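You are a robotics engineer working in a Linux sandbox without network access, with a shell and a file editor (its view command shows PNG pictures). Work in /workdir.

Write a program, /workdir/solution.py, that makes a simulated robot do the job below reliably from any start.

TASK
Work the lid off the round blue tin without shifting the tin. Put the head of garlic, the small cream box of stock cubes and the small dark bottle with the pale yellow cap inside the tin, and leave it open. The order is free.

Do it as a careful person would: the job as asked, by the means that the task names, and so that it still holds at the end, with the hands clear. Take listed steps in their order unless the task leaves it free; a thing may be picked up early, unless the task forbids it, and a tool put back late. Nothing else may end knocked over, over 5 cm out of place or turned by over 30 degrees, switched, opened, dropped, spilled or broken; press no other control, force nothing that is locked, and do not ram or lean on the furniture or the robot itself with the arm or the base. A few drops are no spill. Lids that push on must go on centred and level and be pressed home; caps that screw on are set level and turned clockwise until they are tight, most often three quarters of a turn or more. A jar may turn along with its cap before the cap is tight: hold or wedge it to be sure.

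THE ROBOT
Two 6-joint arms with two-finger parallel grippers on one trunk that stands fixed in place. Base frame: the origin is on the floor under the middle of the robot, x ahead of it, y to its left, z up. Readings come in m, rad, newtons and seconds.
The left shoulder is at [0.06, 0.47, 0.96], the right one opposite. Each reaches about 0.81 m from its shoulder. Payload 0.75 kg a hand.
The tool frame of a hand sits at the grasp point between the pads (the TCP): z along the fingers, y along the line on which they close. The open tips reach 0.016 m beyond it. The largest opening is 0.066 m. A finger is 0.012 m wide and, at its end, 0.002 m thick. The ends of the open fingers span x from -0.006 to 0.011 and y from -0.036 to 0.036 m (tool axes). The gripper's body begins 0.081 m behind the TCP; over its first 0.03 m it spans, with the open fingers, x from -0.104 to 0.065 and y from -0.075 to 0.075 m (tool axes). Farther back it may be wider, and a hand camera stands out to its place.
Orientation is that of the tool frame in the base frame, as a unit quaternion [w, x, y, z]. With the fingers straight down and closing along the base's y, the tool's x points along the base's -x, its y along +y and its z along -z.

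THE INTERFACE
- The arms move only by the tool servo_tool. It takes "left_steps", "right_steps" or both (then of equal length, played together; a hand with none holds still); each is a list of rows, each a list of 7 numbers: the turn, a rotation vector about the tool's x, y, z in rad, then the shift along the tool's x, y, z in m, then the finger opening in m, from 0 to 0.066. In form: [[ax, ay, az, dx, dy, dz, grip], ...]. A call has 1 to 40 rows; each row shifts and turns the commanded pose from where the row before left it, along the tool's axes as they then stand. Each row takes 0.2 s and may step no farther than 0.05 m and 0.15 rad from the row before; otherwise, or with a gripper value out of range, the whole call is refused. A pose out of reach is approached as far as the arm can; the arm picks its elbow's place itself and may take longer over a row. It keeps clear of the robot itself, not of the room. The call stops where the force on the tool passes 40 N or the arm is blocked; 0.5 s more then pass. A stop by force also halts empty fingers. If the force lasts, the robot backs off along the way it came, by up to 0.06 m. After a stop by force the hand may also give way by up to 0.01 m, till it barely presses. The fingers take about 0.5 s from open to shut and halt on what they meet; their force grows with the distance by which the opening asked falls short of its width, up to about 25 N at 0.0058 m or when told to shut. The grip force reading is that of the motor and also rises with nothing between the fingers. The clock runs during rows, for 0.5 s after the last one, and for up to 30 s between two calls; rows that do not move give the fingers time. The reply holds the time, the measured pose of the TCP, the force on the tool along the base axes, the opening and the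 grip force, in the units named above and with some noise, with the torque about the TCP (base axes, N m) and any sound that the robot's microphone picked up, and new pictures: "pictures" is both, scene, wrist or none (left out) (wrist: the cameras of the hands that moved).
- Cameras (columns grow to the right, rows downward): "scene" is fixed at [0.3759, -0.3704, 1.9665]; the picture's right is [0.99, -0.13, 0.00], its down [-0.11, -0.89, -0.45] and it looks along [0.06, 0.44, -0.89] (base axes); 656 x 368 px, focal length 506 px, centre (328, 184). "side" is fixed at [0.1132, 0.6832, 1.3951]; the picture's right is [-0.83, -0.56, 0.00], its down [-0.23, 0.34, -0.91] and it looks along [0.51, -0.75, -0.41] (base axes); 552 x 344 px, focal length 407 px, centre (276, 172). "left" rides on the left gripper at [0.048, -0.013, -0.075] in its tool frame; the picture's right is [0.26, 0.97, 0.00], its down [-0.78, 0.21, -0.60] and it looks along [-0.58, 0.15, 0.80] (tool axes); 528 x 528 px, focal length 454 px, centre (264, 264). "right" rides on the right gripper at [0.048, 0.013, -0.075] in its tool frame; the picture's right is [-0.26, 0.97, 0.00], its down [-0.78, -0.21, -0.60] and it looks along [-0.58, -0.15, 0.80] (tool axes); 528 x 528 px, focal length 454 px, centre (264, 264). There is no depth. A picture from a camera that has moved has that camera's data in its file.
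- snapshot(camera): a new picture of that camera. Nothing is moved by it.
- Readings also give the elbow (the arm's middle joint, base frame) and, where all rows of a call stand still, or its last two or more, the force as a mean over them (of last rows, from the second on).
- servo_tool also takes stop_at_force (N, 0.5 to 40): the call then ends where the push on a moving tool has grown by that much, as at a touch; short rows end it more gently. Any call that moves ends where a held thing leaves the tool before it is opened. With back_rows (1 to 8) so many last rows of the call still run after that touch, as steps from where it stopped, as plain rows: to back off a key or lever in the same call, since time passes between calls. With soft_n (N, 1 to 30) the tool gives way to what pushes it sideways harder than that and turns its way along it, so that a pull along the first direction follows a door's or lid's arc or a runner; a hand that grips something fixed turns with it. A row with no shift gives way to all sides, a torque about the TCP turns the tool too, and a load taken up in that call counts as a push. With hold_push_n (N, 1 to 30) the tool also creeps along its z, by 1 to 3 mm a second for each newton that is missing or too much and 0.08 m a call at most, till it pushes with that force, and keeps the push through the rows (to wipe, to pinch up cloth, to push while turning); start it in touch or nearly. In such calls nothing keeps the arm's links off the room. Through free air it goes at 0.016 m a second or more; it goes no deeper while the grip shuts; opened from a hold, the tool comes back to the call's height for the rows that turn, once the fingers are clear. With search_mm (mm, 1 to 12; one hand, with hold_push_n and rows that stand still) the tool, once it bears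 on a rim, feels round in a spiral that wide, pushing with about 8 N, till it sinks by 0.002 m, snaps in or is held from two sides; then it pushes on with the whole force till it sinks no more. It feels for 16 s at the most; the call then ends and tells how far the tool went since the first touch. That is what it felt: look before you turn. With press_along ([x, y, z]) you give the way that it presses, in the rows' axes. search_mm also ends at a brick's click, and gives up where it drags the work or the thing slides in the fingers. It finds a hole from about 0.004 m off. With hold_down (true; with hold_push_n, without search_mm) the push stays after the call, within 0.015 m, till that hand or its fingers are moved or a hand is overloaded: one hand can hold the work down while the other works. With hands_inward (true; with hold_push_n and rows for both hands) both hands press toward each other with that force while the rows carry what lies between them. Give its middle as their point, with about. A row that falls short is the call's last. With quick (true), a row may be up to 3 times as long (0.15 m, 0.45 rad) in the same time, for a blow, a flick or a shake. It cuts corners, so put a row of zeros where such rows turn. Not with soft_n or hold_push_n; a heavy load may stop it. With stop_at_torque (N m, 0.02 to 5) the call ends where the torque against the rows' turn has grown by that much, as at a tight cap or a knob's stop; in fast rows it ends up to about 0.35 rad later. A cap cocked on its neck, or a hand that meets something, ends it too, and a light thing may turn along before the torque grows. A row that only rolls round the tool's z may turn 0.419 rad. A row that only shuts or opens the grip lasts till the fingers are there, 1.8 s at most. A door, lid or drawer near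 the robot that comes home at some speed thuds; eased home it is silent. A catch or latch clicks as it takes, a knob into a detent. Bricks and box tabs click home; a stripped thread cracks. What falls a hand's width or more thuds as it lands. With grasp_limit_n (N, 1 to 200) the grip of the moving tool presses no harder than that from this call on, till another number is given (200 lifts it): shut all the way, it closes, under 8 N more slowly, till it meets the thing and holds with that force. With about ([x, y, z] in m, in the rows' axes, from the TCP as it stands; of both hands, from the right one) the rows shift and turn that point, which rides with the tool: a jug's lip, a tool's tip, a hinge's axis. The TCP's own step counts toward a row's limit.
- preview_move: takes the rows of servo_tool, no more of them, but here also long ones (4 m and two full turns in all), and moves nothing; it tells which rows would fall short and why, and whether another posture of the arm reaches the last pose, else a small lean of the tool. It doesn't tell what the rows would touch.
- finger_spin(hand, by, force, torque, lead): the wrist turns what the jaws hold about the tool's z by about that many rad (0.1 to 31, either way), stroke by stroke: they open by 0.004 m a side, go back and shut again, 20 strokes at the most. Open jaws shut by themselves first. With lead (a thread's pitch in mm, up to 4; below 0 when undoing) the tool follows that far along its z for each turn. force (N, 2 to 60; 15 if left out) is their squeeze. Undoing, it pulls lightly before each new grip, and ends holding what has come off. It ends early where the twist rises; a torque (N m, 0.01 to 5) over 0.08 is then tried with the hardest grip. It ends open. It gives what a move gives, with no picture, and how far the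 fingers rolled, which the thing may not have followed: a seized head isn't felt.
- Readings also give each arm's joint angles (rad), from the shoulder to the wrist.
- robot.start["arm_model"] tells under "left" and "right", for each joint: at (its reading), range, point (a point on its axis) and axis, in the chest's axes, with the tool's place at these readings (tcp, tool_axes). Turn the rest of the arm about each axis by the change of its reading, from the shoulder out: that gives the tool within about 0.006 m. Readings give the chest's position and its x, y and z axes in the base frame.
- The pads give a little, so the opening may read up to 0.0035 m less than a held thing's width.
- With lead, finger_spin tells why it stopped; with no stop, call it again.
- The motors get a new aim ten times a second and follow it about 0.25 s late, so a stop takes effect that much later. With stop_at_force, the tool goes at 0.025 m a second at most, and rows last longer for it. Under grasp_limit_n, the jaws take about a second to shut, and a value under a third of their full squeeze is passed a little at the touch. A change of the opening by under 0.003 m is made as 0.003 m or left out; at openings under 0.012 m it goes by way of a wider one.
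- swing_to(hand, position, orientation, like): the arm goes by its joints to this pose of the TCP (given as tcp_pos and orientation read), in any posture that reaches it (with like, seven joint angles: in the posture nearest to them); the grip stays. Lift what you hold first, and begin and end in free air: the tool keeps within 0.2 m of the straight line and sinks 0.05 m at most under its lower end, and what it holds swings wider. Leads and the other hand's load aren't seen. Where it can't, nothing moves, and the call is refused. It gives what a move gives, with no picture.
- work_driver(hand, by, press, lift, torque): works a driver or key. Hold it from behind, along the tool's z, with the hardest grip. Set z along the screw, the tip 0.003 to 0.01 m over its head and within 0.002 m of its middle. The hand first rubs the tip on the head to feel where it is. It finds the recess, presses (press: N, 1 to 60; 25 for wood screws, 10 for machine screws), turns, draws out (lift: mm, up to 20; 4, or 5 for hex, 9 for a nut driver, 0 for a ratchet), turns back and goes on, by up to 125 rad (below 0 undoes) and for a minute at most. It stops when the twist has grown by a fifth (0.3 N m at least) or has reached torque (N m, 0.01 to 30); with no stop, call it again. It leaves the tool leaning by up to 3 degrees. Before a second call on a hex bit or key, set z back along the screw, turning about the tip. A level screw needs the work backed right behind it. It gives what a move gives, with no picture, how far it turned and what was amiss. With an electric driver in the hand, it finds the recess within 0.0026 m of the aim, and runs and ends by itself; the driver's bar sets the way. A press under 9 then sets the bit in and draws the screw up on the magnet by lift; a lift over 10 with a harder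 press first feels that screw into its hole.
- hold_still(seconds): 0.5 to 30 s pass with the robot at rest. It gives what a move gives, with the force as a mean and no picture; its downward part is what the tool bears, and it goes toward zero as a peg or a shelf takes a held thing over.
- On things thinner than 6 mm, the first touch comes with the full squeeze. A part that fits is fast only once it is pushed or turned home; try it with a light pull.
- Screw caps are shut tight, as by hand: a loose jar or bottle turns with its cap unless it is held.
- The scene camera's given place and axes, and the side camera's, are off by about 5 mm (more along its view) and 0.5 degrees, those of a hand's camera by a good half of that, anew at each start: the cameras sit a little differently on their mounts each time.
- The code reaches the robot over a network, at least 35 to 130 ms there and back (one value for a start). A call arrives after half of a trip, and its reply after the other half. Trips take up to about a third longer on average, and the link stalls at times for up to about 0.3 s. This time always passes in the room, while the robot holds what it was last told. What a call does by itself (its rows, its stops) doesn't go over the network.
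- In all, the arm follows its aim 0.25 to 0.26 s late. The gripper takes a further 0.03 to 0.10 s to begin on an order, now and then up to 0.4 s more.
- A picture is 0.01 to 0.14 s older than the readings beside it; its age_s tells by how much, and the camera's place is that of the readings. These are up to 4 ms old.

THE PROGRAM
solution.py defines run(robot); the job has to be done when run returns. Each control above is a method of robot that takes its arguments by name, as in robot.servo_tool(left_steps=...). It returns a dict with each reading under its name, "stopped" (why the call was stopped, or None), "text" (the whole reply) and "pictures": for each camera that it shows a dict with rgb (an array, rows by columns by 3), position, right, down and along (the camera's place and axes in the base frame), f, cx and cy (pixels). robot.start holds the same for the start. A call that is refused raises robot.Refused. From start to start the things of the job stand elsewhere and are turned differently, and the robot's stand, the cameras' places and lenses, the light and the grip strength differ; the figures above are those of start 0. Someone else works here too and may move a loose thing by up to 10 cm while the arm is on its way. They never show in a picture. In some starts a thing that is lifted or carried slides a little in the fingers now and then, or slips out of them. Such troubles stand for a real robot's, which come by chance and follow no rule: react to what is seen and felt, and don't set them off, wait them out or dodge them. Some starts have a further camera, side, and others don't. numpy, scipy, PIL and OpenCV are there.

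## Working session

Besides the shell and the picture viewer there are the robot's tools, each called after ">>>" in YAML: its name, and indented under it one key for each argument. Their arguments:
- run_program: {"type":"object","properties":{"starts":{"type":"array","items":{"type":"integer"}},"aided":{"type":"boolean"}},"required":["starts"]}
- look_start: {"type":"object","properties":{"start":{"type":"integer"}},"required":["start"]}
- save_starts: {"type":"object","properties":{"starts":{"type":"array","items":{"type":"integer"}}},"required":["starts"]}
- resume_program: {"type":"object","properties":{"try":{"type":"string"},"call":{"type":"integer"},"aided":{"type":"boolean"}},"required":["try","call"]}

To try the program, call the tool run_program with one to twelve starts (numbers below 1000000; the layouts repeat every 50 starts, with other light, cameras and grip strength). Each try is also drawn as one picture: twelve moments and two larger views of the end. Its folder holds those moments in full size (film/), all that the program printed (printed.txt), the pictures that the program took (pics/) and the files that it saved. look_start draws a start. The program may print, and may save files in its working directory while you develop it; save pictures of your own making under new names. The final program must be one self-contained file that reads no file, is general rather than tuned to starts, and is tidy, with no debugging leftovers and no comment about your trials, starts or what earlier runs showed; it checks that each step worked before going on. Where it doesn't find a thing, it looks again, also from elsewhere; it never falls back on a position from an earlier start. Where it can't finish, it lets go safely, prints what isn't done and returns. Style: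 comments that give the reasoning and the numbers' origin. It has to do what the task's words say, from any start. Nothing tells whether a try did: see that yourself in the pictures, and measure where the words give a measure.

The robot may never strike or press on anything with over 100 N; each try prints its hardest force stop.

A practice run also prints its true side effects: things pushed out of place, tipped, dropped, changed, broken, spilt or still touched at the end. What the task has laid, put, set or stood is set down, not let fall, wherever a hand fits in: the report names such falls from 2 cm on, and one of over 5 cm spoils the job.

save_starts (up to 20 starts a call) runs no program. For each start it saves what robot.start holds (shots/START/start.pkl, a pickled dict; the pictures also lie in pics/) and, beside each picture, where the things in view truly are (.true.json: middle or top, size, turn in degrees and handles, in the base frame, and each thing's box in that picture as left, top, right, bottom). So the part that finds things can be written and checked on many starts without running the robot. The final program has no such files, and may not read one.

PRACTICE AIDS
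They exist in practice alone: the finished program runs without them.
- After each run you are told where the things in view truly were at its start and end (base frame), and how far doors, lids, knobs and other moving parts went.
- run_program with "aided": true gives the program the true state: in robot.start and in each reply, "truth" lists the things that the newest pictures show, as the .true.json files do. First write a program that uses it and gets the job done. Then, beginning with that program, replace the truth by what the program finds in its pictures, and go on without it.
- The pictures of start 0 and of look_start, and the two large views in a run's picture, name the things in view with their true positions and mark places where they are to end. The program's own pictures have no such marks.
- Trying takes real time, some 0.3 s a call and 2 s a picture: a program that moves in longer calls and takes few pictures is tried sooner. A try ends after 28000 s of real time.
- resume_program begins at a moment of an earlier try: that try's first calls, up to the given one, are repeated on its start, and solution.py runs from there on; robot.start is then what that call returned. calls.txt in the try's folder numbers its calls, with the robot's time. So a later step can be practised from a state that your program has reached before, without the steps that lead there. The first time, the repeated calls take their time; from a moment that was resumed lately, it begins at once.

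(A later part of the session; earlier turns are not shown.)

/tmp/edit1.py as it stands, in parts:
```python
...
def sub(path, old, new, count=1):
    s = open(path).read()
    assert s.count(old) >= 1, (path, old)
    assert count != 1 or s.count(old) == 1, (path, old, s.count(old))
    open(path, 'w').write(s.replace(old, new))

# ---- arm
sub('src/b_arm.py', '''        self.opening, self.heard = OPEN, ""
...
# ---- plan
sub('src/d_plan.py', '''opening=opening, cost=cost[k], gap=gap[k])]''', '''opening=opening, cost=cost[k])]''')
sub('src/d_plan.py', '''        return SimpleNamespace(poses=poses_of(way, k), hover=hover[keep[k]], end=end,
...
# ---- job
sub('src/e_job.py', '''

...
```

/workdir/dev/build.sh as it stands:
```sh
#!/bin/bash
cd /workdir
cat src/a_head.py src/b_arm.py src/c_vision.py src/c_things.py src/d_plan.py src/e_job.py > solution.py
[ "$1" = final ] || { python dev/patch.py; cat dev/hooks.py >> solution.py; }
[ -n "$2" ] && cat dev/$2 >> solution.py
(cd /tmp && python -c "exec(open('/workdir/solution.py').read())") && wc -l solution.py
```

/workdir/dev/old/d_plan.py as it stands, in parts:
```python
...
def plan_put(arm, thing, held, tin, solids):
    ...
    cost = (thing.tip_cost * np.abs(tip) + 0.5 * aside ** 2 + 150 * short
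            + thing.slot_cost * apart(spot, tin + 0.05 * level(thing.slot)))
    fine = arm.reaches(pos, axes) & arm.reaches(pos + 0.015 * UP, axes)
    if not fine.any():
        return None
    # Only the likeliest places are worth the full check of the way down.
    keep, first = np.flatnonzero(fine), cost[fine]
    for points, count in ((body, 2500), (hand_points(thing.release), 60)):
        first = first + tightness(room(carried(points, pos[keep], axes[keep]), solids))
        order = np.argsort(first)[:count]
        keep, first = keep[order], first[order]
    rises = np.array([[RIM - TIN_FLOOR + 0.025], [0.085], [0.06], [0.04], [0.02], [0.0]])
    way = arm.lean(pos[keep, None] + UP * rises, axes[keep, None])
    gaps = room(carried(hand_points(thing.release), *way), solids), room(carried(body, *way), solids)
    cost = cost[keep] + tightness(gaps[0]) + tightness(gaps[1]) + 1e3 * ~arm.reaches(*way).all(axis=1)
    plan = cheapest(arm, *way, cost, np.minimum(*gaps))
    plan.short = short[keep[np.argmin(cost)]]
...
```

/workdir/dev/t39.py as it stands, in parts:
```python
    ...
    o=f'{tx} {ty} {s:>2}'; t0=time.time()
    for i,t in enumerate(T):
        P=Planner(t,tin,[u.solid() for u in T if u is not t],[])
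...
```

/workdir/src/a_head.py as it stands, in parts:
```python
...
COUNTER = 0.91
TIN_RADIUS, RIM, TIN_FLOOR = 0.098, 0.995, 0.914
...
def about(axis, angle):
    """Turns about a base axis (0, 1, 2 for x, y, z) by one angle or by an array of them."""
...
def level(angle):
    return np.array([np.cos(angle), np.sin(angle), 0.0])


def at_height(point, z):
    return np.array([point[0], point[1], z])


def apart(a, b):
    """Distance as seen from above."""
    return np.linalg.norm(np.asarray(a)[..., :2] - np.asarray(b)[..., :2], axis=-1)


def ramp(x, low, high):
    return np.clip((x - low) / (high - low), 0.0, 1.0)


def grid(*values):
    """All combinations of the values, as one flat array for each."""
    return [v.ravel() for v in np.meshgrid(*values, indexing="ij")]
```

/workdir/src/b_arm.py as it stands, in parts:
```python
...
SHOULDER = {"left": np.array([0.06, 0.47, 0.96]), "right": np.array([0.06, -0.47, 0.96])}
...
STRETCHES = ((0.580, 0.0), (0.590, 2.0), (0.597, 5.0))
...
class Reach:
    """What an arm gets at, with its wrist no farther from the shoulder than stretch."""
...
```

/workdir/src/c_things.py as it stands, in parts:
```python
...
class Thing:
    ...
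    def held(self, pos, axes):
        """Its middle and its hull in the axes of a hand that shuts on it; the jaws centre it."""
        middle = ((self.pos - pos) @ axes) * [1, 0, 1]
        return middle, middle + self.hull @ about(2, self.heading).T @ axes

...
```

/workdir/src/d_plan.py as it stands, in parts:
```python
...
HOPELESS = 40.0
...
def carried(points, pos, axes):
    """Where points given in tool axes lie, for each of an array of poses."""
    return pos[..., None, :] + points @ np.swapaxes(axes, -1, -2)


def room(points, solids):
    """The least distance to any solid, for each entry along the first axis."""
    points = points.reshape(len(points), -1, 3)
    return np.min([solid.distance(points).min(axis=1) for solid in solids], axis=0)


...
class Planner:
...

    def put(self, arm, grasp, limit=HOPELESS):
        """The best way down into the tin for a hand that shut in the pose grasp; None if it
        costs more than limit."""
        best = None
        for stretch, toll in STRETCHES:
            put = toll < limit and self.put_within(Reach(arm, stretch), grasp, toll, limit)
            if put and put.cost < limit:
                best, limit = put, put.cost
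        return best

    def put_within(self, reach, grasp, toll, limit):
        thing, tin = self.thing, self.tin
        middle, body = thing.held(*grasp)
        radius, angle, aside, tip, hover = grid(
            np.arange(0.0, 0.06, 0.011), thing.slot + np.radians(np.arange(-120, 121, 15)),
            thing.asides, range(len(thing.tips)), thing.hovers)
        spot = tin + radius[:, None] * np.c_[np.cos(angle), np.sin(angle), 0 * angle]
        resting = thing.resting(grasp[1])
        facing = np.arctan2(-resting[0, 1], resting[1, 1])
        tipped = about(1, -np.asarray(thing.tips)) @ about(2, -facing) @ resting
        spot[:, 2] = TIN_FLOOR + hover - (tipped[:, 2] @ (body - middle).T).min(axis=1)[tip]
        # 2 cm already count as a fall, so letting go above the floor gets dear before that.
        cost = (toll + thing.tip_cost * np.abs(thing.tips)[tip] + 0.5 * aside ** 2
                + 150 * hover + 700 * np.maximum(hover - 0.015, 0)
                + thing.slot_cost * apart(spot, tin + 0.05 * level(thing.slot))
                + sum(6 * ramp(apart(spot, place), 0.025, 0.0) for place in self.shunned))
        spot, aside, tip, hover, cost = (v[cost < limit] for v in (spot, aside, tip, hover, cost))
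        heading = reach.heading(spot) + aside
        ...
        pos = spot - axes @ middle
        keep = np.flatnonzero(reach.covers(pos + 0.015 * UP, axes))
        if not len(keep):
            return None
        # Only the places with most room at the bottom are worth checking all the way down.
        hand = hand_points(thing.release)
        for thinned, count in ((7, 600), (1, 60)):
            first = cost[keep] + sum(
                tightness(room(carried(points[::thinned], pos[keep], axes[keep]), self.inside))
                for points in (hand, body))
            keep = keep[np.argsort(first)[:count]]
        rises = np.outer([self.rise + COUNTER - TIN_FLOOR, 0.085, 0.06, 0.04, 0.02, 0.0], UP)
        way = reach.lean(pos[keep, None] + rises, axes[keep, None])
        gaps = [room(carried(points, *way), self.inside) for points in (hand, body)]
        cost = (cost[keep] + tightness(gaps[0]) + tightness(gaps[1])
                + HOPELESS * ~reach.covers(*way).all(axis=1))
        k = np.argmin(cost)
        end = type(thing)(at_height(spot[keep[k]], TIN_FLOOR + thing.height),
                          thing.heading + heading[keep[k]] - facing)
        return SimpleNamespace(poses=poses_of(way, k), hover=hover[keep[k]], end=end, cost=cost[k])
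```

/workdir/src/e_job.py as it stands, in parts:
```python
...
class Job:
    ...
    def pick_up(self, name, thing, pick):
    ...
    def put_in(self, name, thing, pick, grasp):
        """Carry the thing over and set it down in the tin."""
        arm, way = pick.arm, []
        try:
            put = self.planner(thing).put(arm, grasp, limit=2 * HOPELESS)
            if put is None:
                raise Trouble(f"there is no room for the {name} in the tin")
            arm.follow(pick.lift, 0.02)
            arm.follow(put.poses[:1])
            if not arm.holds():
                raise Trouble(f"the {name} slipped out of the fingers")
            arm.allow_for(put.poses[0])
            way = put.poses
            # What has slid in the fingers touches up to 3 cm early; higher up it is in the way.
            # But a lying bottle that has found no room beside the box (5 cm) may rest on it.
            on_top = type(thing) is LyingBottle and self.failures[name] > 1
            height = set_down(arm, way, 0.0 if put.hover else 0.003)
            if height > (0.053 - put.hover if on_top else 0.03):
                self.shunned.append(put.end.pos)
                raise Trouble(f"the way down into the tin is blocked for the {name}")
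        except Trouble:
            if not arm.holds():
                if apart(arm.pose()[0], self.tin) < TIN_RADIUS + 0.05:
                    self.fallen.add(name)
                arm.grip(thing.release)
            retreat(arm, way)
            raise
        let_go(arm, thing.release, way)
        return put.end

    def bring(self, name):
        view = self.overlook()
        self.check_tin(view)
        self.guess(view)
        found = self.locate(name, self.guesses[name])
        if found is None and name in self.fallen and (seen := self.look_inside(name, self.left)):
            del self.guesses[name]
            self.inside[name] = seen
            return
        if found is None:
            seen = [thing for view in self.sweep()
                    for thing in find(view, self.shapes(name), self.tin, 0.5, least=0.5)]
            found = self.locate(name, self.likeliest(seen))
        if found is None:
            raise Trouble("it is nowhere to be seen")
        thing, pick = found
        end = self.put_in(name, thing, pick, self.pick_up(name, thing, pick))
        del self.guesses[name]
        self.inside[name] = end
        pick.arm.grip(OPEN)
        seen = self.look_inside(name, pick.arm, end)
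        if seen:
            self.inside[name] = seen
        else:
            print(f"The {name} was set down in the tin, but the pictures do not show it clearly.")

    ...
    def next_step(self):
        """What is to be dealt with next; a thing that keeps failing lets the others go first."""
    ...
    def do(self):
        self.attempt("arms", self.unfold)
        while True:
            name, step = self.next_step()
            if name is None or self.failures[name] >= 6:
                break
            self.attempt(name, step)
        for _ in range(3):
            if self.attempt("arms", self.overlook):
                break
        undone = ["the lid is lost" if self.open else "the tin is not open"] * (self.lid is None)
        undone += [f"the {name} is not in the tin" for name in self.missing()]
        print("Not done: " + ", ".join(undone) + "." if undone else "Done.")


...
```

View /workdir/dev/m.png

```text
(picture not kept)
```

```bash
cd /workdir && ls runs/033_start37/pics/*.png | tr '\n' ' '; echo; ls runs/033_start34/pics/*.png | sed 's/.*\///' | tr '\n' ' '
```

```text
runs/033_start37/pics/000_left.png runs/033_start37/pics/000_right.png runs/033_start37/pics/000_scene.png runs/033_start37/pics/000_side.png runs/033_start37/pics/003_scene.png runs/033_start37/pics/005_right.png runs/033_start37/pics/008_right.png runs/033_start37/pics/010_right.png runs/033_start37/pics/014_left.png runs/033_start37/pics/017_left.png runs/033_start37/pics/019_left.png runs/033_start37/pics/022_scene.png runs/033_start37/pics/023_scene.png runs/033_start37/pics/025_left.png runs/033_start37/pics/028_left.png runs/033_start37/pics/062_scene.png runs/033_start37/pics/065_left.png runs/033_start37/pics/067_left.png runs/033_start37/pics/070_left.png runs/033_start37/pics/083_scene.png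 runs/033_start37/pics/086_left.png runs/033_start37/pics/088_left.png runs/033_start37/pics/091_left.png runs/033_start37/pics/118_left.png runs/033_start37/pics/121_scene.png runs/033_start37/pics/123_left.png runs/033_start37/pics/126_left.png runs/033_start37/pics/128_left.png runs/033_start37/pics/160_left.png runs/033_start37/pics/162_scene.png runs/033_start37/pics/164_left.png runs/033_start37/pics/166_left.png runs/033_start37/pics/168_left.png runs/033_start37/pics/197_left.png runs/033_start37/pics/199_scene.png 
000_left.png 000_right.png 000_scene.png 000_side.png 003_scene.png 005_right.png 008_right.png 010_right.png 014_left.png 017_left.png 019_left.png 022_scene.png 023_scene.png 025_left.png 028_left.png 062_scene.png 065_left.png 067_left.png 070_left.png 097_left.png 099_scene.png 101_left.png 104_left.png 106_left.png 117_scene.png 119_left.png 121_left.png 124_left.png 148_left.png 150_scene.png 152_left.png 154_left.png 156_left.png 185_left.png 187_scene.png 
```

```bash
cd /workdir && python - <<'E'
import cv2,numpy as np
def L(p):
    im=cv2.imread(p); s=380/im.shape[0]; im=cv2.resize(im,None,fx=s,fy=s); cv2.putText(im,p.split('start')[1],(4,18),0,.55,(0,255,255),2); return im
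rows=[[L(f'runs/033_start37/pics/{n}.png') for n in('062_scene','070_left','083_scene')],[L(f'runs/033_start34/pics/{n}.png') for n in('099_scene','106_left','117_scene')]]
rows=[np.hstack(r) for r in rows]; w=max(r.shape[1] for r in rows)
cv2.imwrite('dev/m.png',np.vstack([np.pad(r,((0,0),(0,w-r.shape[1]),(0,0))) for r in rows]))
E
```

```text
(no output)
```

View /workdir/dev/m.png

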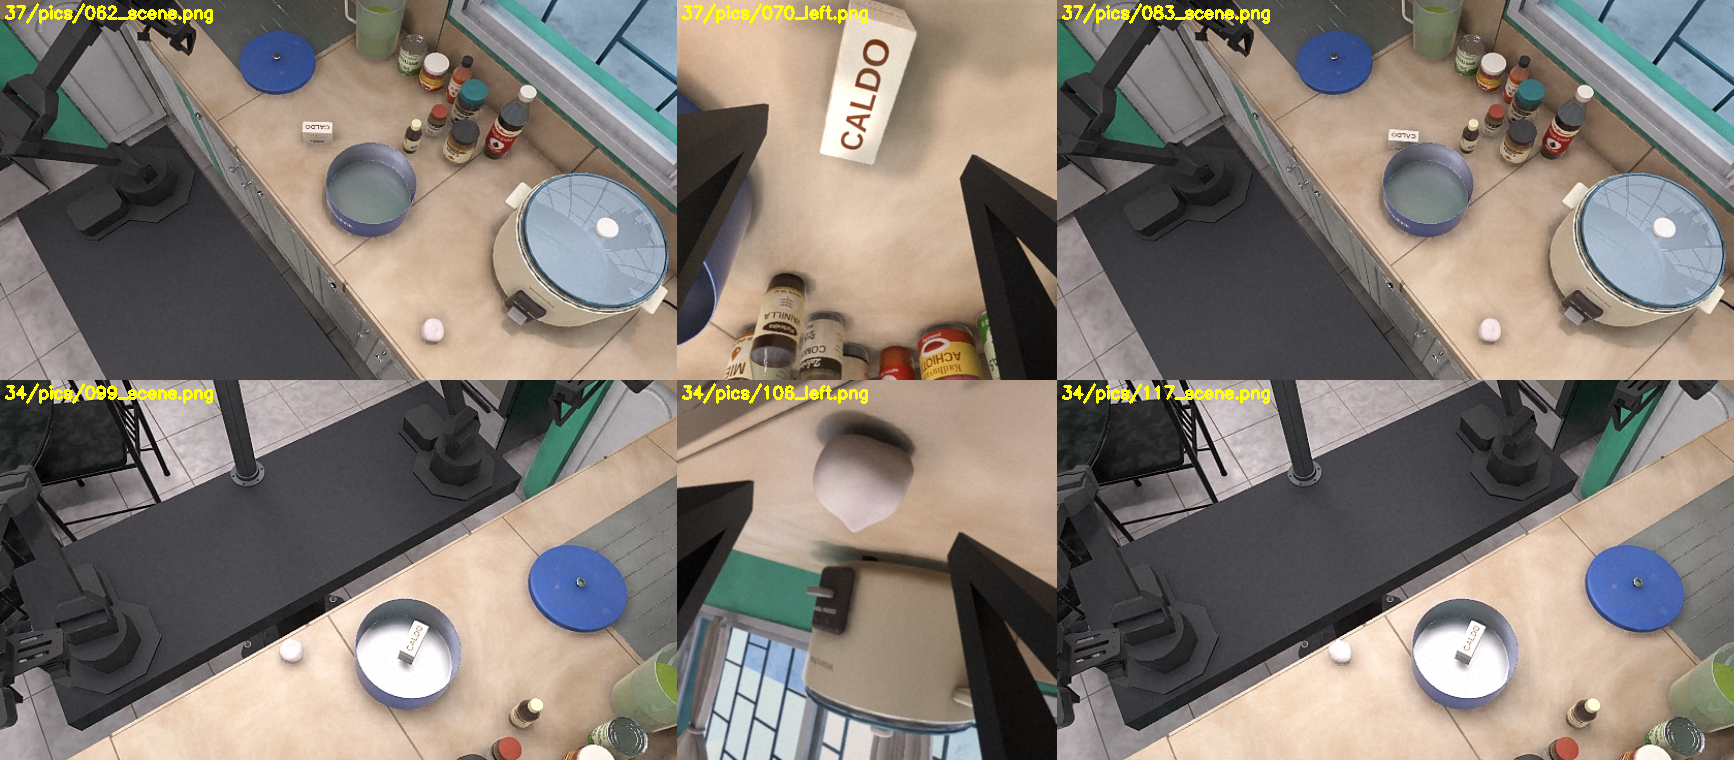

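```bash
cd /workdir && cat > /tmp/edit40.py <<'E'
exec(open('/tmp/edit1.py').read().split('# ---- arm')[0])
P='src/d_plan.py'; J='src/e_job.py'
sub(P, '''    def put(self, arm, grasp, limit=HOPELESS):
        """The best way down into the tin for a hand that shut in the pose grasp; None if it
        costs more than limit."""
        best = None
        for stretch, toll in STRETCHES:
            put = toll < limit and self.put_within(Reach(arm, stretch), grasp, toll, limit)
            if put and put.cost < limit:
                best, limit = put, put.cost
        return best

    def put_within(self, reach, grasp, toll, limit):
        thing, tin = self.thing, self.tin
        middle, body = thing.held(*grasp)
        radius, angle, aside, tip, hover = grid(
            np.arange(0.0, 0.06, 0.011), thing.slot + np.radians(np.arange(-120, 121, 15)),
            thing.asides, range(len(thing.tips)), thing.hovers)
        spot = tin + radius[:, None] * np.c_[np.cos(angle), np.sin(angle), 0 * angle]
        resting = thing.resting(grasp[1])
        facing = np.arctan2(-resting[0, 1], resting[1, 1])
        tipped = about(1, -np.asarray(thing.tips)) @ about(2, -facing) @ resting
        spot[:, 2] = TIN_FLOOR + hover - (tipped[:, 2] @ (body - middle).T).min(axis=1)[tip]
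        # 2 cm already count as a fall, so letting go above the floor gets dear before that.
        cost = (toll + thing.tip_cost * np.abs(thing.tips)[tip] + 0.5 * aside ** 2
                + 150 * hover + 700 * np.maximum(hover - 0.015, 0)
                + thing.slot_cost * apart(spot, tin + 0.05 * level(thing.slot))
                + sum(6 * ramp(apart(spot, place), 0.025, 0.0) for place in self.shunned))
''', '''    def targets(self, arm):
        """Where the arm may set the thing down: spots, their costs, and what stands round them."""
        thing, tin = self.thing, self.tin
        radius, angle = grid(np.arange(0.0, 0.06, 0.011), np.radians(np.arange(-120, 121, 15)))
        spots = at_height(tin, TIN_FLOOR) + about(2, thing.slot + angle)[..., 0] * radius[:, None]
        yield spots, thing.slot_cost * apart(spots, tin + 0.05 * level(thing.slot)), self.inside
        # In a far tin the hand leans too much to get down behind the wall. So it may leave a round
        # thing 5 cm beside the tin for the nearer hand; that costs about what a 2 cm fall does.
        side = np.sign(SHOULDER[arm.side][1])
        beside = at_height(tin, COUNTER) + [-0.09, 0.15 * side, 0.0]
        if not thing.period and side * tin[1] < 0 and apart(beside, thing.pos) > 0.04:
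            yield beside[None], np.array([10.0]), self.outside

    def put(self, arm, grasp, limit=HOPELESS):
        """The best way down for a hand that shut in the pose grasp; None if it costs more than
        limit."""
        best = None
        for spots, costs, solids in self.targets(arm):
            for stretch, toll in STRETCHES:
                put = toll + costs.min() < limit and self.put_within(
                    Reach(arm, stretch), grasp, spots, toll + costs, solids, limit)
                if put and put.cost < limit:
                    best, limit = put, put.cost
        return best

    def put_within(self, reach, grasp, spots, costs, solids, limit):
        thing, floor = self.thing, spots[0, 2]
        middle, body = thing.held(*grasp)
        which, aside, tip, hover = grid(range(len(spots)), thing.asides, range(len(thing.tips)),
                                        thing.hovers)
        resting = thing.resting(grasp[1])
        facing = np.arctan2(-resting[0, 1], resting[1, 1])
        tipped = about(1, -np.asarray(thing.tips)) @ about(2, -facing) @ resting
        spot = spots[which]
        spot[:, 2] += hover - (tipped[:, 2] @ (body - middle).T).min(axis=1)[tip]
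        # 2 cm already count as a fall, so letting go above the floor gets dear before that.
        cost = (costs[which] + thing.tip_cost * np.abs(thing.tips)[tip] + 0.5 * aside ** 2
                + 150 * hover + 700 * np.maximum(hover - 0.015, 0)
                + sum(6 * ramp(apart(spot, place), 0.025, 0.0) for place in self.shunned))
''')
sub(P, 'pos[keep], axes[keep]), self.inside))', 'pos[keep], axes[keep]), solids))')
sub(P, 'self.rise + COUNTER - TIN_FLOOR, 0.085', 'self.rise + COUNTER - floor, 0.085')
sub(P, 'room(carried(points, *way), self.inside)', 'room(carried(points, *way), solids)')
sub(P, 'at_height(spot[keep[k]], TIN_FLOOR + thing.height)', 'at_height(spot[keep[k]], floor + thing.height)')
sub(J, '"""Carry the thing over and set it down in the tin."""', '"""Carry the thing over and set it down: in the tin, or beside it for the other hand."""')
sub(J, 'the way down into the tin is blocked for the {name}', 'the way down is blocked for the {name}')
sub(J, '''        end = self.put_in(name, thing, pick, self.pick_up(name, thing, pick))
''', '''        end = self.put_in(name, thing, pick, self.pick_up(name, thing, pick))
        if apart(end.pos, self.tin) > TIN_RADIUS:
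            return      # it is still missing, so the other hand fetches it next
''')
sub(J, '''        while True:
            name, step = self.next_step()''', '''        # Five steps with six tries each, and some to spare for handing things on.
        for _ in range(40):
            name, step = self.next_step()''')
E
python /tmp/edit40.py && awk 'length>100' src/*.py; sed -i 's/for i,t in enumerate(T):/for i in range(3):\n      for again in range(2):\n        t=T[i]\n        if apart(t.pos,tin)<.098: break/' dev/t39.py && sed -i 's/: o+=f. | NONE at {t.pos\[:2\].round(2)}.; continue/: o+=f" | NONE at {t.pos[:2].round(2)}"; break/' dev/t39.py && python dev/t39.py
```

```text
Counter({(0.44, -0.02): 8, (0.44, 0.08): 7, (0.44, -0.07): 4, (0.49, 0.03): 2, (0.49, -0.07): 2, (0.49, -0.02): 2, (0.44, 0.03): 2, (0.44, -0.12): 1, (0.54, -0.02): 1, (0.54, 0.08): 1})
0.54 0.08 21 | l  1.0+ 1.5 t17 g 27, 13 h 0, 0 | r  0.5+10.1 t59 g 13, 53 h 0, 0 | l  0.7+ 2.7 t56 g 13,  9 h 0, 2 | l  0.0+ 4.1 t72 g 70,  5 h 0, 0 8s
0.54 0.08 14 | l  0.7+ 1.5 t17 g 27, 13 h 0, 0 | l  0.6+ 2.7 t56 g 13,  9 h 0, 2 | l  2.0+ 4.1 t72 g 58,  5 h 0, 0 3s
0.54 0.08 28 | l  0.7+ 1.5 t17 g 27, 13 h 0, 0 | r  0.6+10.1 t59 g 13, 53 h 0, 0 | l  0.7+ 2.7 t56 g 13,  9 h 0, 2 | l  0.0+ 1.0 t43 g 90, 17 h 0, 0 6s
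0.54 0.08 12 | l  0.9+ 1.5 t17 g 27, 13 h 0, 0 | l  2.6+ 3.0 t59 g 13,  8 h 0, 2 | l  0.0+ 1.0 t40 g 72, 18 h 0, 0 4s
0.54 0.03  9 | l  1.0+ 2.8 t23 g 27,  9 h 5, 5 | l  1.5+ 5.0 t52 g 15,  7 h15,16 | l  0.0+ 1.0 t63 g 81, 15 h 0, 0 5s
0.54 0.03 26 | l  1.4+ 2.8 t23 g 27,  9 h 5, 5 | r  0.6+10.1 t59 g 13, 53 h 0, 0 | l  1.5+ 5.0 t52 g 15,  7 h15,16 | l  0.1+ 1.3 t66 g 42, 11 h 0, 0 9s
0.54 0.03 25 | l  1.4+ 2.8 t23 g 20,  9 h 5, 5 | r  0.5+10.1 t59 g 13, 53 h 0, 0 | l  1.5+ 5.0 t52 g 15,  7 h15,16 | l  0.3+ 2.4 t69 g 18, 12 h 0, 1 8s
0.54 0.03  6 | l  1.0+ 2.8 t23 g 27,  9 h 5, 5 | r  0.5+10.1 t59 g 13, 53 h 0, 0 | l  1.5+ 5.0 t52 g 15,  7 h15,16 | l  0.0+ 0.8 t57 g 47, 17 h 0, 0 9s
0.49 0.08 18 | l  0.8+ 1.2 t11 g 28, 18 h 0, 0 | l  0.7+ 1.8 t46 g 12, 14 h 0, 2 | l  0.2+ 0.5 t46 g 26, 20 h 0, 0 3s
0.49 0.08 11 | l  6.6+ 2.6 t18 g  6, 10 h 0, 2 | l  0.7+ 1.8 t40 g 12, 14 h 0, 1 | l  0.2+ 1.0 t49 g 22, 12 h 0, 0 4s
0.49 0.08 16 | l  0.9+ 1.1 t 6 g 28, 21 h 0, 0 | l  0.6+ 1.8 t52 g 13, 13 h 0, 2 | l  0.0+ 0.5 t43 g 54, 20 h 0, 0 3s
0.49 0.08  6 | l  1.3+ 1.1 t 6 g 28, 21 h 0, 0 | l  0.6+ 1.9 t56 g 13, 14 h 0, 2 | l  0.0+ 0.6 t46 g 59, 19 h 0, 0 4s
0.54 -0.02 20 | l  0.5+ 5.2 t29 g 27,  7 h15,17 | r  1.5+ 8.9 t34 g 15,  3 h10,12 | l  0.0+ 0.8 t63 g 48, 17 h 0, 0 6s
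0.54 -0.02 15 | l  0.6+ 5.2 t29 g 27,  7 h15,17 | r  0.6+ 9.9 t56 g 13,  1 h15,17 | l  0.0+ 0.8 t63 g 70, 18 h 0, 0 6s
0.54 -0.02 24 | l  1.7+ 5.2 t29 g 27,  7 h15,17 | r  1.5+ 9.0 t34 g 15,  3 h10,12 | l  2.6+ 2.6 t72 g 13, 10 h 0, 1 6s
0.54 -0.02 23 | l  0.9+ 5.2 t29 g 27,  7 h15,17 | r  1.5+ 9.0 t34 g 15,  3 h10,12 | l  2.1+ 5.1 t77 g 55,  4 h 0, 0 6s
0.54 -0.07  8 | l  1.9+ 6.8 t34 g 35,  5 h15,20 | r  0.9+ 5.5 t29 g 12,  6 h15,17 | l  0.0+ 2.3 t69 g 75, 11 h 0, 0 4s
0.54 -0.07 28 | l  1.8+ 6.8 t34 g 35,  5 h15,20 | r  0.6+ 6.2 t56 g 13,  6 h15,17 | l  0.0+ 2.0 t60 g 90, 12 h 0, 0 5s
0.54 -0.07  3 | l  1.8+ 6.8 t34 g 35,  5 h15,20 | r  0.9+ 5.5 t29 g 12,  6 h15,17 | l  0.0+ 2.6 t72 g 70, 10 h 0, 0 4s
0.54 -0.07 13 | l  2.2+ 7.3 t40 g 35,  6 h15,15 | r  1.0+ 5.6 t29 g 12,  6 h15,17 | l  0.1+ 4.1 t77 g 35,  5 h 0, 0 4s
0.49 -0.12  5 | r  2.8+ 3.6 t46 g  6, 12 h 0, 5 | r  1.2+ 0.9 t11 g 13, 20 h 0, 2 | r  7.0+ 0.5 t57 g  6, 20 h 0, 0 2s
0.49 -0.12 15 | r  1.3+ 1.4 t29 g 25, 15 h 0, 0 | r  0.9+ 1.5 t29 g 12, 15 h 0, 2 | l  0.0+ 5.1 t60 g 78,  5 h 0, 0 4s
0.49 -0.12 10 | l  2.4+ 9.0 t34 g 35,  5 h15,20 | r  1.1+ 1.4 t11 g 13, 14 h 0, 2 | l  2.1+ 3.2 t77 g 57,  8 h 0, 0 3s
0.49 -0.12 25 | r  1.2+ 2.5 t40 g 10, 13 h 0, 0 | r  1.2+ 0.9 t11 g 13, 20 h 0, 2 | r  4.0+ 0.5 t57 g  6, 20 h 0, 0 3s
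0.54 -0.12 29 | l  1.8+17.5 t40 g 35,  5 h25,30 | r  0.8+ 2.3 t34 g 12,  9 h 0, 2 | r 25.0+ 0.6 t63 g -4, 18 h 0, 0 3s
0.54 -0.12  7 | r  9.3+ 3.7 t32 g  4, 11 h 0, 0 | r  0.6+ 2.3 t40 g 12, 12 h 0, 2 | NONE at [0.73 0.06] 4s
0.54 -0.12 14 | l  1.6+17.5 t40 g 35,  5 h25,30 | r  0.8+ 2.3 t34 g 12,  9 h 0, 2 | NONE at [0.77 0.  ] 2s
0.54 -0.12  1 | l  2.0+17.5 t40 g 35,  5 h25,30 | r  0.8+ 2.3 t34 g 12,  9 h 0, 2 | NONE at [0.76 0.02] 3s
```

```bash
cd /workdir && python dev/t26.py n 0 | cut -c1-150 | sed -n '1,10p;20,23p' && dev/build.sh hooks
```

```text
 0 | l  1.7+ 1.5 t17 g 27, 12 h 0, 0 r33@ 115 | l  0.7+ 2.1 t46 g 12, 11 h 0, 2 r44@ -60 | l  2.0+ 1.3 t66 g 80, 11 h 0, 0 r55@  15 5s
 1 | l  1.2+ 0.9 t 0 g 29, 15 h 0, 0 r44@ 115 | l  0.7+ 1.3 t40 g 12, 15 h 0, 1 r44@ -75 | l  0.0+ 0.6 t52 g 72, 18 h 0, 0 r55@   0 4s
 2 | r  1.7+ 3.2 t46 g 22, 11 h 0, 5 r44@  85 | r  1.1+ 0.9 t11 g 13, 17 h 0, 2 r44@-120 | l  0.0+ 2.2 t69 g 75, 12 h 0, 1 r44@ -15 4s
 3 | l  1.8+ 4.1 t34 g 35, 10 h15,15 r33@ 130 | r  1.1+ 2.5 t11 g 13,  8 h 0, 1 r44@-135 | l  0.0+ 0.9 t63 g 78, 15 h 0, 0 r44@ -15 3s
 4 | l  0.8+ 0.9 t 0 g 29, 15 h 0, 0 r44@ 115 | l  0.7+ 1.6 t52 g 13, 15 h 0, 2 r44@ -75 | l  0.0+ 0.6 t43 g 53, 18 h 0, 0 r55@   0 4s
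 5 | l  1.4+ 3.3 t29 g 14,  6 h 0, 2 r33@ 115 | r  1.1+ 1.4 t11 g 13, 12 h 0, 2 r44@-120 | l  0.1+ 0.7 t54 g 38, 17 h 0, 0 r55@   0 4s
 6 | l  1.2+ 3.3 t29 g 27,  6 h 0, 2 r33@ 115 | r  1.1+ 1.5 t11 g 13, 12 h 0, 2 r55@-120 | l  0.0+ 0.7 t54 g 68, 17 h 0, 0 r55@   0 4s
 7 | l  1.7+ 1.1 t 6 g 19, 22 h 0, 0 r33@ 115 | l  1.5+ 1.8 t59 g 15, 18 h 0, 2 r55@ -75 | l  0.0+ 0.5 t49 g 80, 20 h 0, 0 r55@   0 5s
 8 | l  0.5+ 5.2 t29 g 27,  7 h15,17 r33@ 130 | r  1.5+ 8.8 t34 g 15,  3 h10,12 r44@-135 | l  0.0+ 0.8 t63 g 85, 18 h 0, 0 r44@ -15 5s
 9 | l  1.1+ 3.3 t29 g 27,  6 h 0, 2 r33@ 115 | r  1.0+ 1.4 t11 g 13, 12 h 0, 2 r55@-120 | l  0.0+ 0.7 t54 g 91, 17 h 0, 0 r55@   0 4s
19 | l  0.8+ 1.0 t 6 g 28, 23 h 0, 0 r33@ 115 | r  0.9+ 5.1 t34 g 12,  5 h 0, 2 r33@-120 | l  0.0+ 0.5 t52 g 88, 20 h 0, 0 r55@   0 4s
20 | l  0.9+ 1.5 t17 g 27, 12 h 0, 0 r33@ 115 | r  0.6+ 2.4 t40 g 12, 10 h 0, 2 r44@-120 | l  0.0+ 0.5 t49 g 71, 21 h 0, 0 r55@   0 4s
21 | l  1.0+ 1.5 t17 g 27, 13 h 0, 0 r33@ 130 | r  0.5+10.1 t59 g 13, 53 h 0, 0 r175@-121 | l  0.0+ 2.1 t72 g 70, 14 h 0, 1 r55@ -15 4s
22 | l  1.3+ 1.5 t17 g 27, 12 h 0, 0 r33@ 115 | r  1.0+ 2.0 t17 g 12, 10 h 0, 2 r44@-120 | l  0.0+ 0.5 t49 g 85, 21 h 0, 0 r55@   0 4s
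1767 solution.py
```

>>> run_program:
  starts: [21,71,121,171,221,271]
  aided: true

```text
start 21: the program ran to its end; ended at 346 s after 207 calls; force stops 0; side effects: none; picture: runs/034_start21/film.png
truly, at the start (base frame, m): biscuit tin middle [0.54, 0.08, 0.952], turned -90.0 degrees; bottle of vanilla essence middle [0.779, 0.262, 0.965], turned -167.0 degrees; head of garlic middle [0.48, -0.198, 0.933], turned -20.0 degrees; box of stock cubes middle [0.483, 0.301, 0.935], turned -155.0 degrees; lid middle [0.54, 0.08, 0.998], turned -90.0 degrees; rice cooker lever middle [0.583, -0.312, 0.974], slid to -0.0 (shut 0.0, open 0.016)
truly, at the end (base frame, m): biscuit tin middle [0.54, 0.082, 0.952], turned -90.0 degrees; bottle of vanilla essence middle [0.528, 0.021, 0.969], turned 143.0 degrees; head of garlic middle [0.589, 0.046, 0.937], turned -17.0 degrees; box of stock cubes middle [0.534, 0.099, 0.939], turned 142.0 degrees; lid middle [0.591, 0.549, 0.93], turned -44.0 degrees; rice cooker lever middle [0.583, -0.312, 0.974], slid to -0.0 (shut 0.0, open 0.016)
truly, parts that move: rice cooker lever slides from 0 (shut) to 16 (open) mm: -0 at the start, -0 to -0 on the way, -0 at the end; third counter drawer slides from 0 (shut) to 370 (open) mm: 0 at the start, 0 to 0 on the way, 0 at the end; fourth counter drawer slides from 0 (shut) to 370 (open) mm: 0 at the start, 0 to 0 on the way, 0 at the end; second counter drawer slides from 0 (shut) to 370 (open) mm: 0 at the start, 0 to 0 on the way, 0 at the end
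Trouble with the box of stock cubes: the left arm stopped: the held thing left the tool.
Trouble with the box of stock cubes: the box of stock cubes is no longer where it was seen.
Done.

start 71: the program ran to its end; ended at 288 s after 193 calls; force stops 0; side effects: none; picture: runs/034_start71/film.png
truly, at the start (base frame, m): biscuit tin middle [0.54, 0.08, 0.952], turned -90.0 degrees; bottle of vanilla essence middle [0.779, 0.262, 0.965], turned -167.0 degrees; head of garlic middle [0.48, -0.198, 0.933], turned -20.0 degrees; box of stock cubes middle [0.483, 0.301, 0.935], turned -155.0 degrees; lid middle [0.54, 0.08, 0.998], turned -90.0 degrees; rice cooker lever middle [0.583, -0.312, 0.974], slid to -0.0 (shut 0.0, open 0.016)
truly, at the end (base frame, m): biscuit tin middle [0.539, 0.08, 0.952], turned -90.0 degrees; bottle of vanilla essence middle [0.596, 0.094, 0.969], turned -164.0 degrees; head of garlic middle [0.583, 0.04, 0.936], turned -91.0 degrees; box of stock cubes middle [0.521, 0.106, 0.939], turned 130.0 degrees; lid middle [0.605, 0.525, 0.93], turned -44.0 degrees; rice cooker lever middle [0.583, -0.312, 0.974], slid to -0.0 (shut 0.0, open 0.016)
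truly, parts that move: rice cooker lever slides from 0 (shut) to 16 (open) mm: -0 at the start, -0 to -0 on the way, -0 at the end; third counter drawer slides from 0 (shut) to 370 (open) mm: 0 at the start, 0 to 0 on the way, 0 at the end; fourth counter drawer slides from 0 (shut) to 370 (open) mm: 0 at the start, 0 to 0 on the way, 0 at the end
Trouble with the head of garlic: the head of garlic is no longer where it was seen.
Done.

start 121: the program ran to its end; ended at 266 s after 183 calls; force stops 0; side effects: none; picture: runs/034_start121/film.png
truly, at the start (base frame, m): biscuit tin middle [0.54, 0.08, 0.952], turned -90.0 degrees; bottle of vanilla essence middle [0.779, 0.262, 0.965], turned -167.0 degrees; head of garlic middle [0.48, -0.198, 0.933], turned -20.0 degrees; box of stock cubes middle [0.483, 0.301, 0.935], turned -155.0 degrees; lid middle [0.54, 0.08, 0.998], turned -90.0 degrees; rice cooker lever middle [0.583, -0.312, 0.974], slid to -0.0 (shut 0.0, open 0.016)
truly, at the end (base frame, m): biscuit tin middle [0.54, 0.081, 0.952], turned -90.0 degrees; bottle of vanilla essence middle [0.597, 0.094, 0.969], turned -166.0 degrees; head of garlic middle [0.568, 0.039, 0.937], turned -12.0 degrees; box of stock cubes middle [0.519, 0.106, 0.939], turned 129.0 degrees; lid middle [0.601, 0.544, 0.93], turned -43.0 degrees; rice cooker lever middle [0.583, -0.312, 0.974], slid to -0.0 (shut 0.0, open 0.016)
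truly, parts that move: rice cooker lever slides from 0 (shut) to 16 (open) mm: -0 at the start, -0 to -0 on the way, -0 at the end; third counter drawer slides from 0 (shut) to 370 (open) mm: 0 at the start, 0 to 0 on the way, 0 at the end; fourth counter drawer slides from 0 (shut) to 370 (open) mm: 0 at the start, 0 to 0 on the way, 0 at the end
Done.

start 171: the program ran to its end; ended at 317 s after 208 calls; force stops 0; side effects: none; picture: runs/034_start171/film.png
truly, at the start (base frame, m): biscuit tin middle [0.54, 0.08, 0.952], turned -90.0 degrees; bottle of vanilla essence middle [0.779, 0.262, 0.965], turned -167.0 degrees; head of garlic middle [0.48, -0.198, 0.933], turned -20.0 degrees; box of stock cubes middle [0.483, 0.301, 0.935], turned -155.0 degrees; lid middle [0.54, 0.08, 0.998], turned -90.0 degrees; rice cooker lever middle [0.583, -0.312, 0.974], slid to -0.0 (shut 0.0, open 0.016)
truly, at the end (base frame, m): biscuit tin middle [0.541, 0.082, 0.952], turned -90.0 degrees; bottle of vanilla essence middle [0.556, 0.132, 0.969], turned 165.0 degrees; head of garlic middle [0.567, 0.057, 0.936], turned 19.0 degrees; box of stock cubes middle [0.52, 0.104, 0.939], turned 130.0 degrees; lid middle [0.602, 0.546, 0.93], turned -43.0 degrees; rice cooker lever middle [0.583, -0.312, 0.974], slid to -0.0 (shut 0.0, open 0.016)
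truly, parts that move: rice cooker lever slides from 0 (shut) to 16 (open) mm: -0 at the start, -0 to -0 on the way, -0 at the end; third counter drawer slides from 0 (shut) to 370 (open) mm: 0 at the start, 0 to 0 on the way, 0 at the end; fourth counter drawer slides from 0 (shut) to 370 (open) mm: 0 at the start, 0 to 0 on the way, 0 at the end
Trouble with the head of garlic: the fingers shut to 0 mm, not on the head of garlic.
Trouble with the small bottle: the small bottle is no longer where it was seen.
Done.

start 221: the program ran to its end; ended at 278 s after 185 calls; force stops 0; side effects: none; picture: runs/034_start221/film.png
truly, at the start (base frame, m): biscuit tin middle [0.54, 0.08, 0.952], turned -90.0 degrees; bottle of vanilla essence middle [0.779, 0.262, 0.965], turned -167.0 degrees; head of garlic middle [0.48, -0.198, 0.933], turned -20.0 degrees; box of stock cubes middle [0.483, 0.301, 0.935], turned -155.0 degrees; lid middle [0.54, 0.08, 0.998], turned -90.0 degrees; rice cooker lever middle [0.583, -0.312, 0.974], slid to -0.0 (shut 0.0, open 0.016)
truly, at the end (base frame, m): biscuit tin middle [0.539, 0.082, 0.952], turned -90.0 degrees; bottle of vanilla essence middle [0.597, 0.092, 0.969], turned -158.0 degrees; head of garlic middle [0.565, 0.037, 0.937], turned 5.0 degrees; box of stock cubes middle [0.518, 0.104, 0.939], turned 130.0 degrees; lid middle [0.604, 0.527, 0.93], turned -43.0 degrees; rice cooker lever middle [0.583, -0.312, 0.974], slid to -0.0 (shut 0.0, open 0.016)
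truly, parts that move: rice cooker lever slides from 0 (shut) to 16 (open) mm: -0 at the start, -0 to -0 on the way, -0 at the end; third counter drawer slides from 0 (shut) to 370 (open) mm: 0 at the start, 0 to 0 on the way, 0 at the end; fourth counter drawer slides from 0 (shut) to 370 (open) mm: 0 at the start, 0 to 0 on the way, 0 at the end
Done.

start 271: the program ran to its end; ended at 294 s after 191 calls; force stops 0; side effects: none; picture: runs/034_start271/film.png
truly, at the start (base frame, m): biscuit tin middle [0.54, 0.08, 0.952], turned -90.0 degrees; bottle of vanilla essence middle [0.779, 0.262, 0.965], turned -167.0 degrees; head of garlic middle [0.48, -0.198, 0.933], turned -20.0 degrees; box of stock cubes middle [0.483, 0.301, 0.935], turned -155.0 degrees; lid middle [0.54, 0.08, 0.998], turned -90.0 degrees; rice cooker lever middle [0.583, -0.312, 0.974], slid to -0.0 (shut 0.0, open 0.016)
truly, at the end (base frame, m): biscuit tin middle [0.539, 0.08, 0.952], turned -90.0 degrees; bottle of vanilla essence middle [0.553, 0.13, 0.969], turned 164.0 degrees; head of garlic middle [0.557, 0.064, 0.936], turned -14.0 degrees; box of stock cubes middle [0.518, 0.108, 0.939], turned 130.0 degrees; lid middle [0.599, 0.522, 0.93], turned -41.0 degrees; rice cooker lever middle [0.583, -0.312, 0.974], slid to -0.0 (shut 0.0, open 0.016)
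truly, parts that move: rice cooker lever slides from 0 (shut) to 16 (open) mm: -0 at the start, -0 to -0 on the way, -0 at the end; third counter drawer slides from 0 (shut) to 370 (open) mm: 0 at the start, 0 to 0 on the way, 0 at the end; fourth counter drawer slides from 0 (shut) to 370 (open) mm: 0 at the start, 0 to 0 on the way, 0 at the end
Trouble with the head of garlic: the head of garlic is no longer where it was seen.
Done.
```

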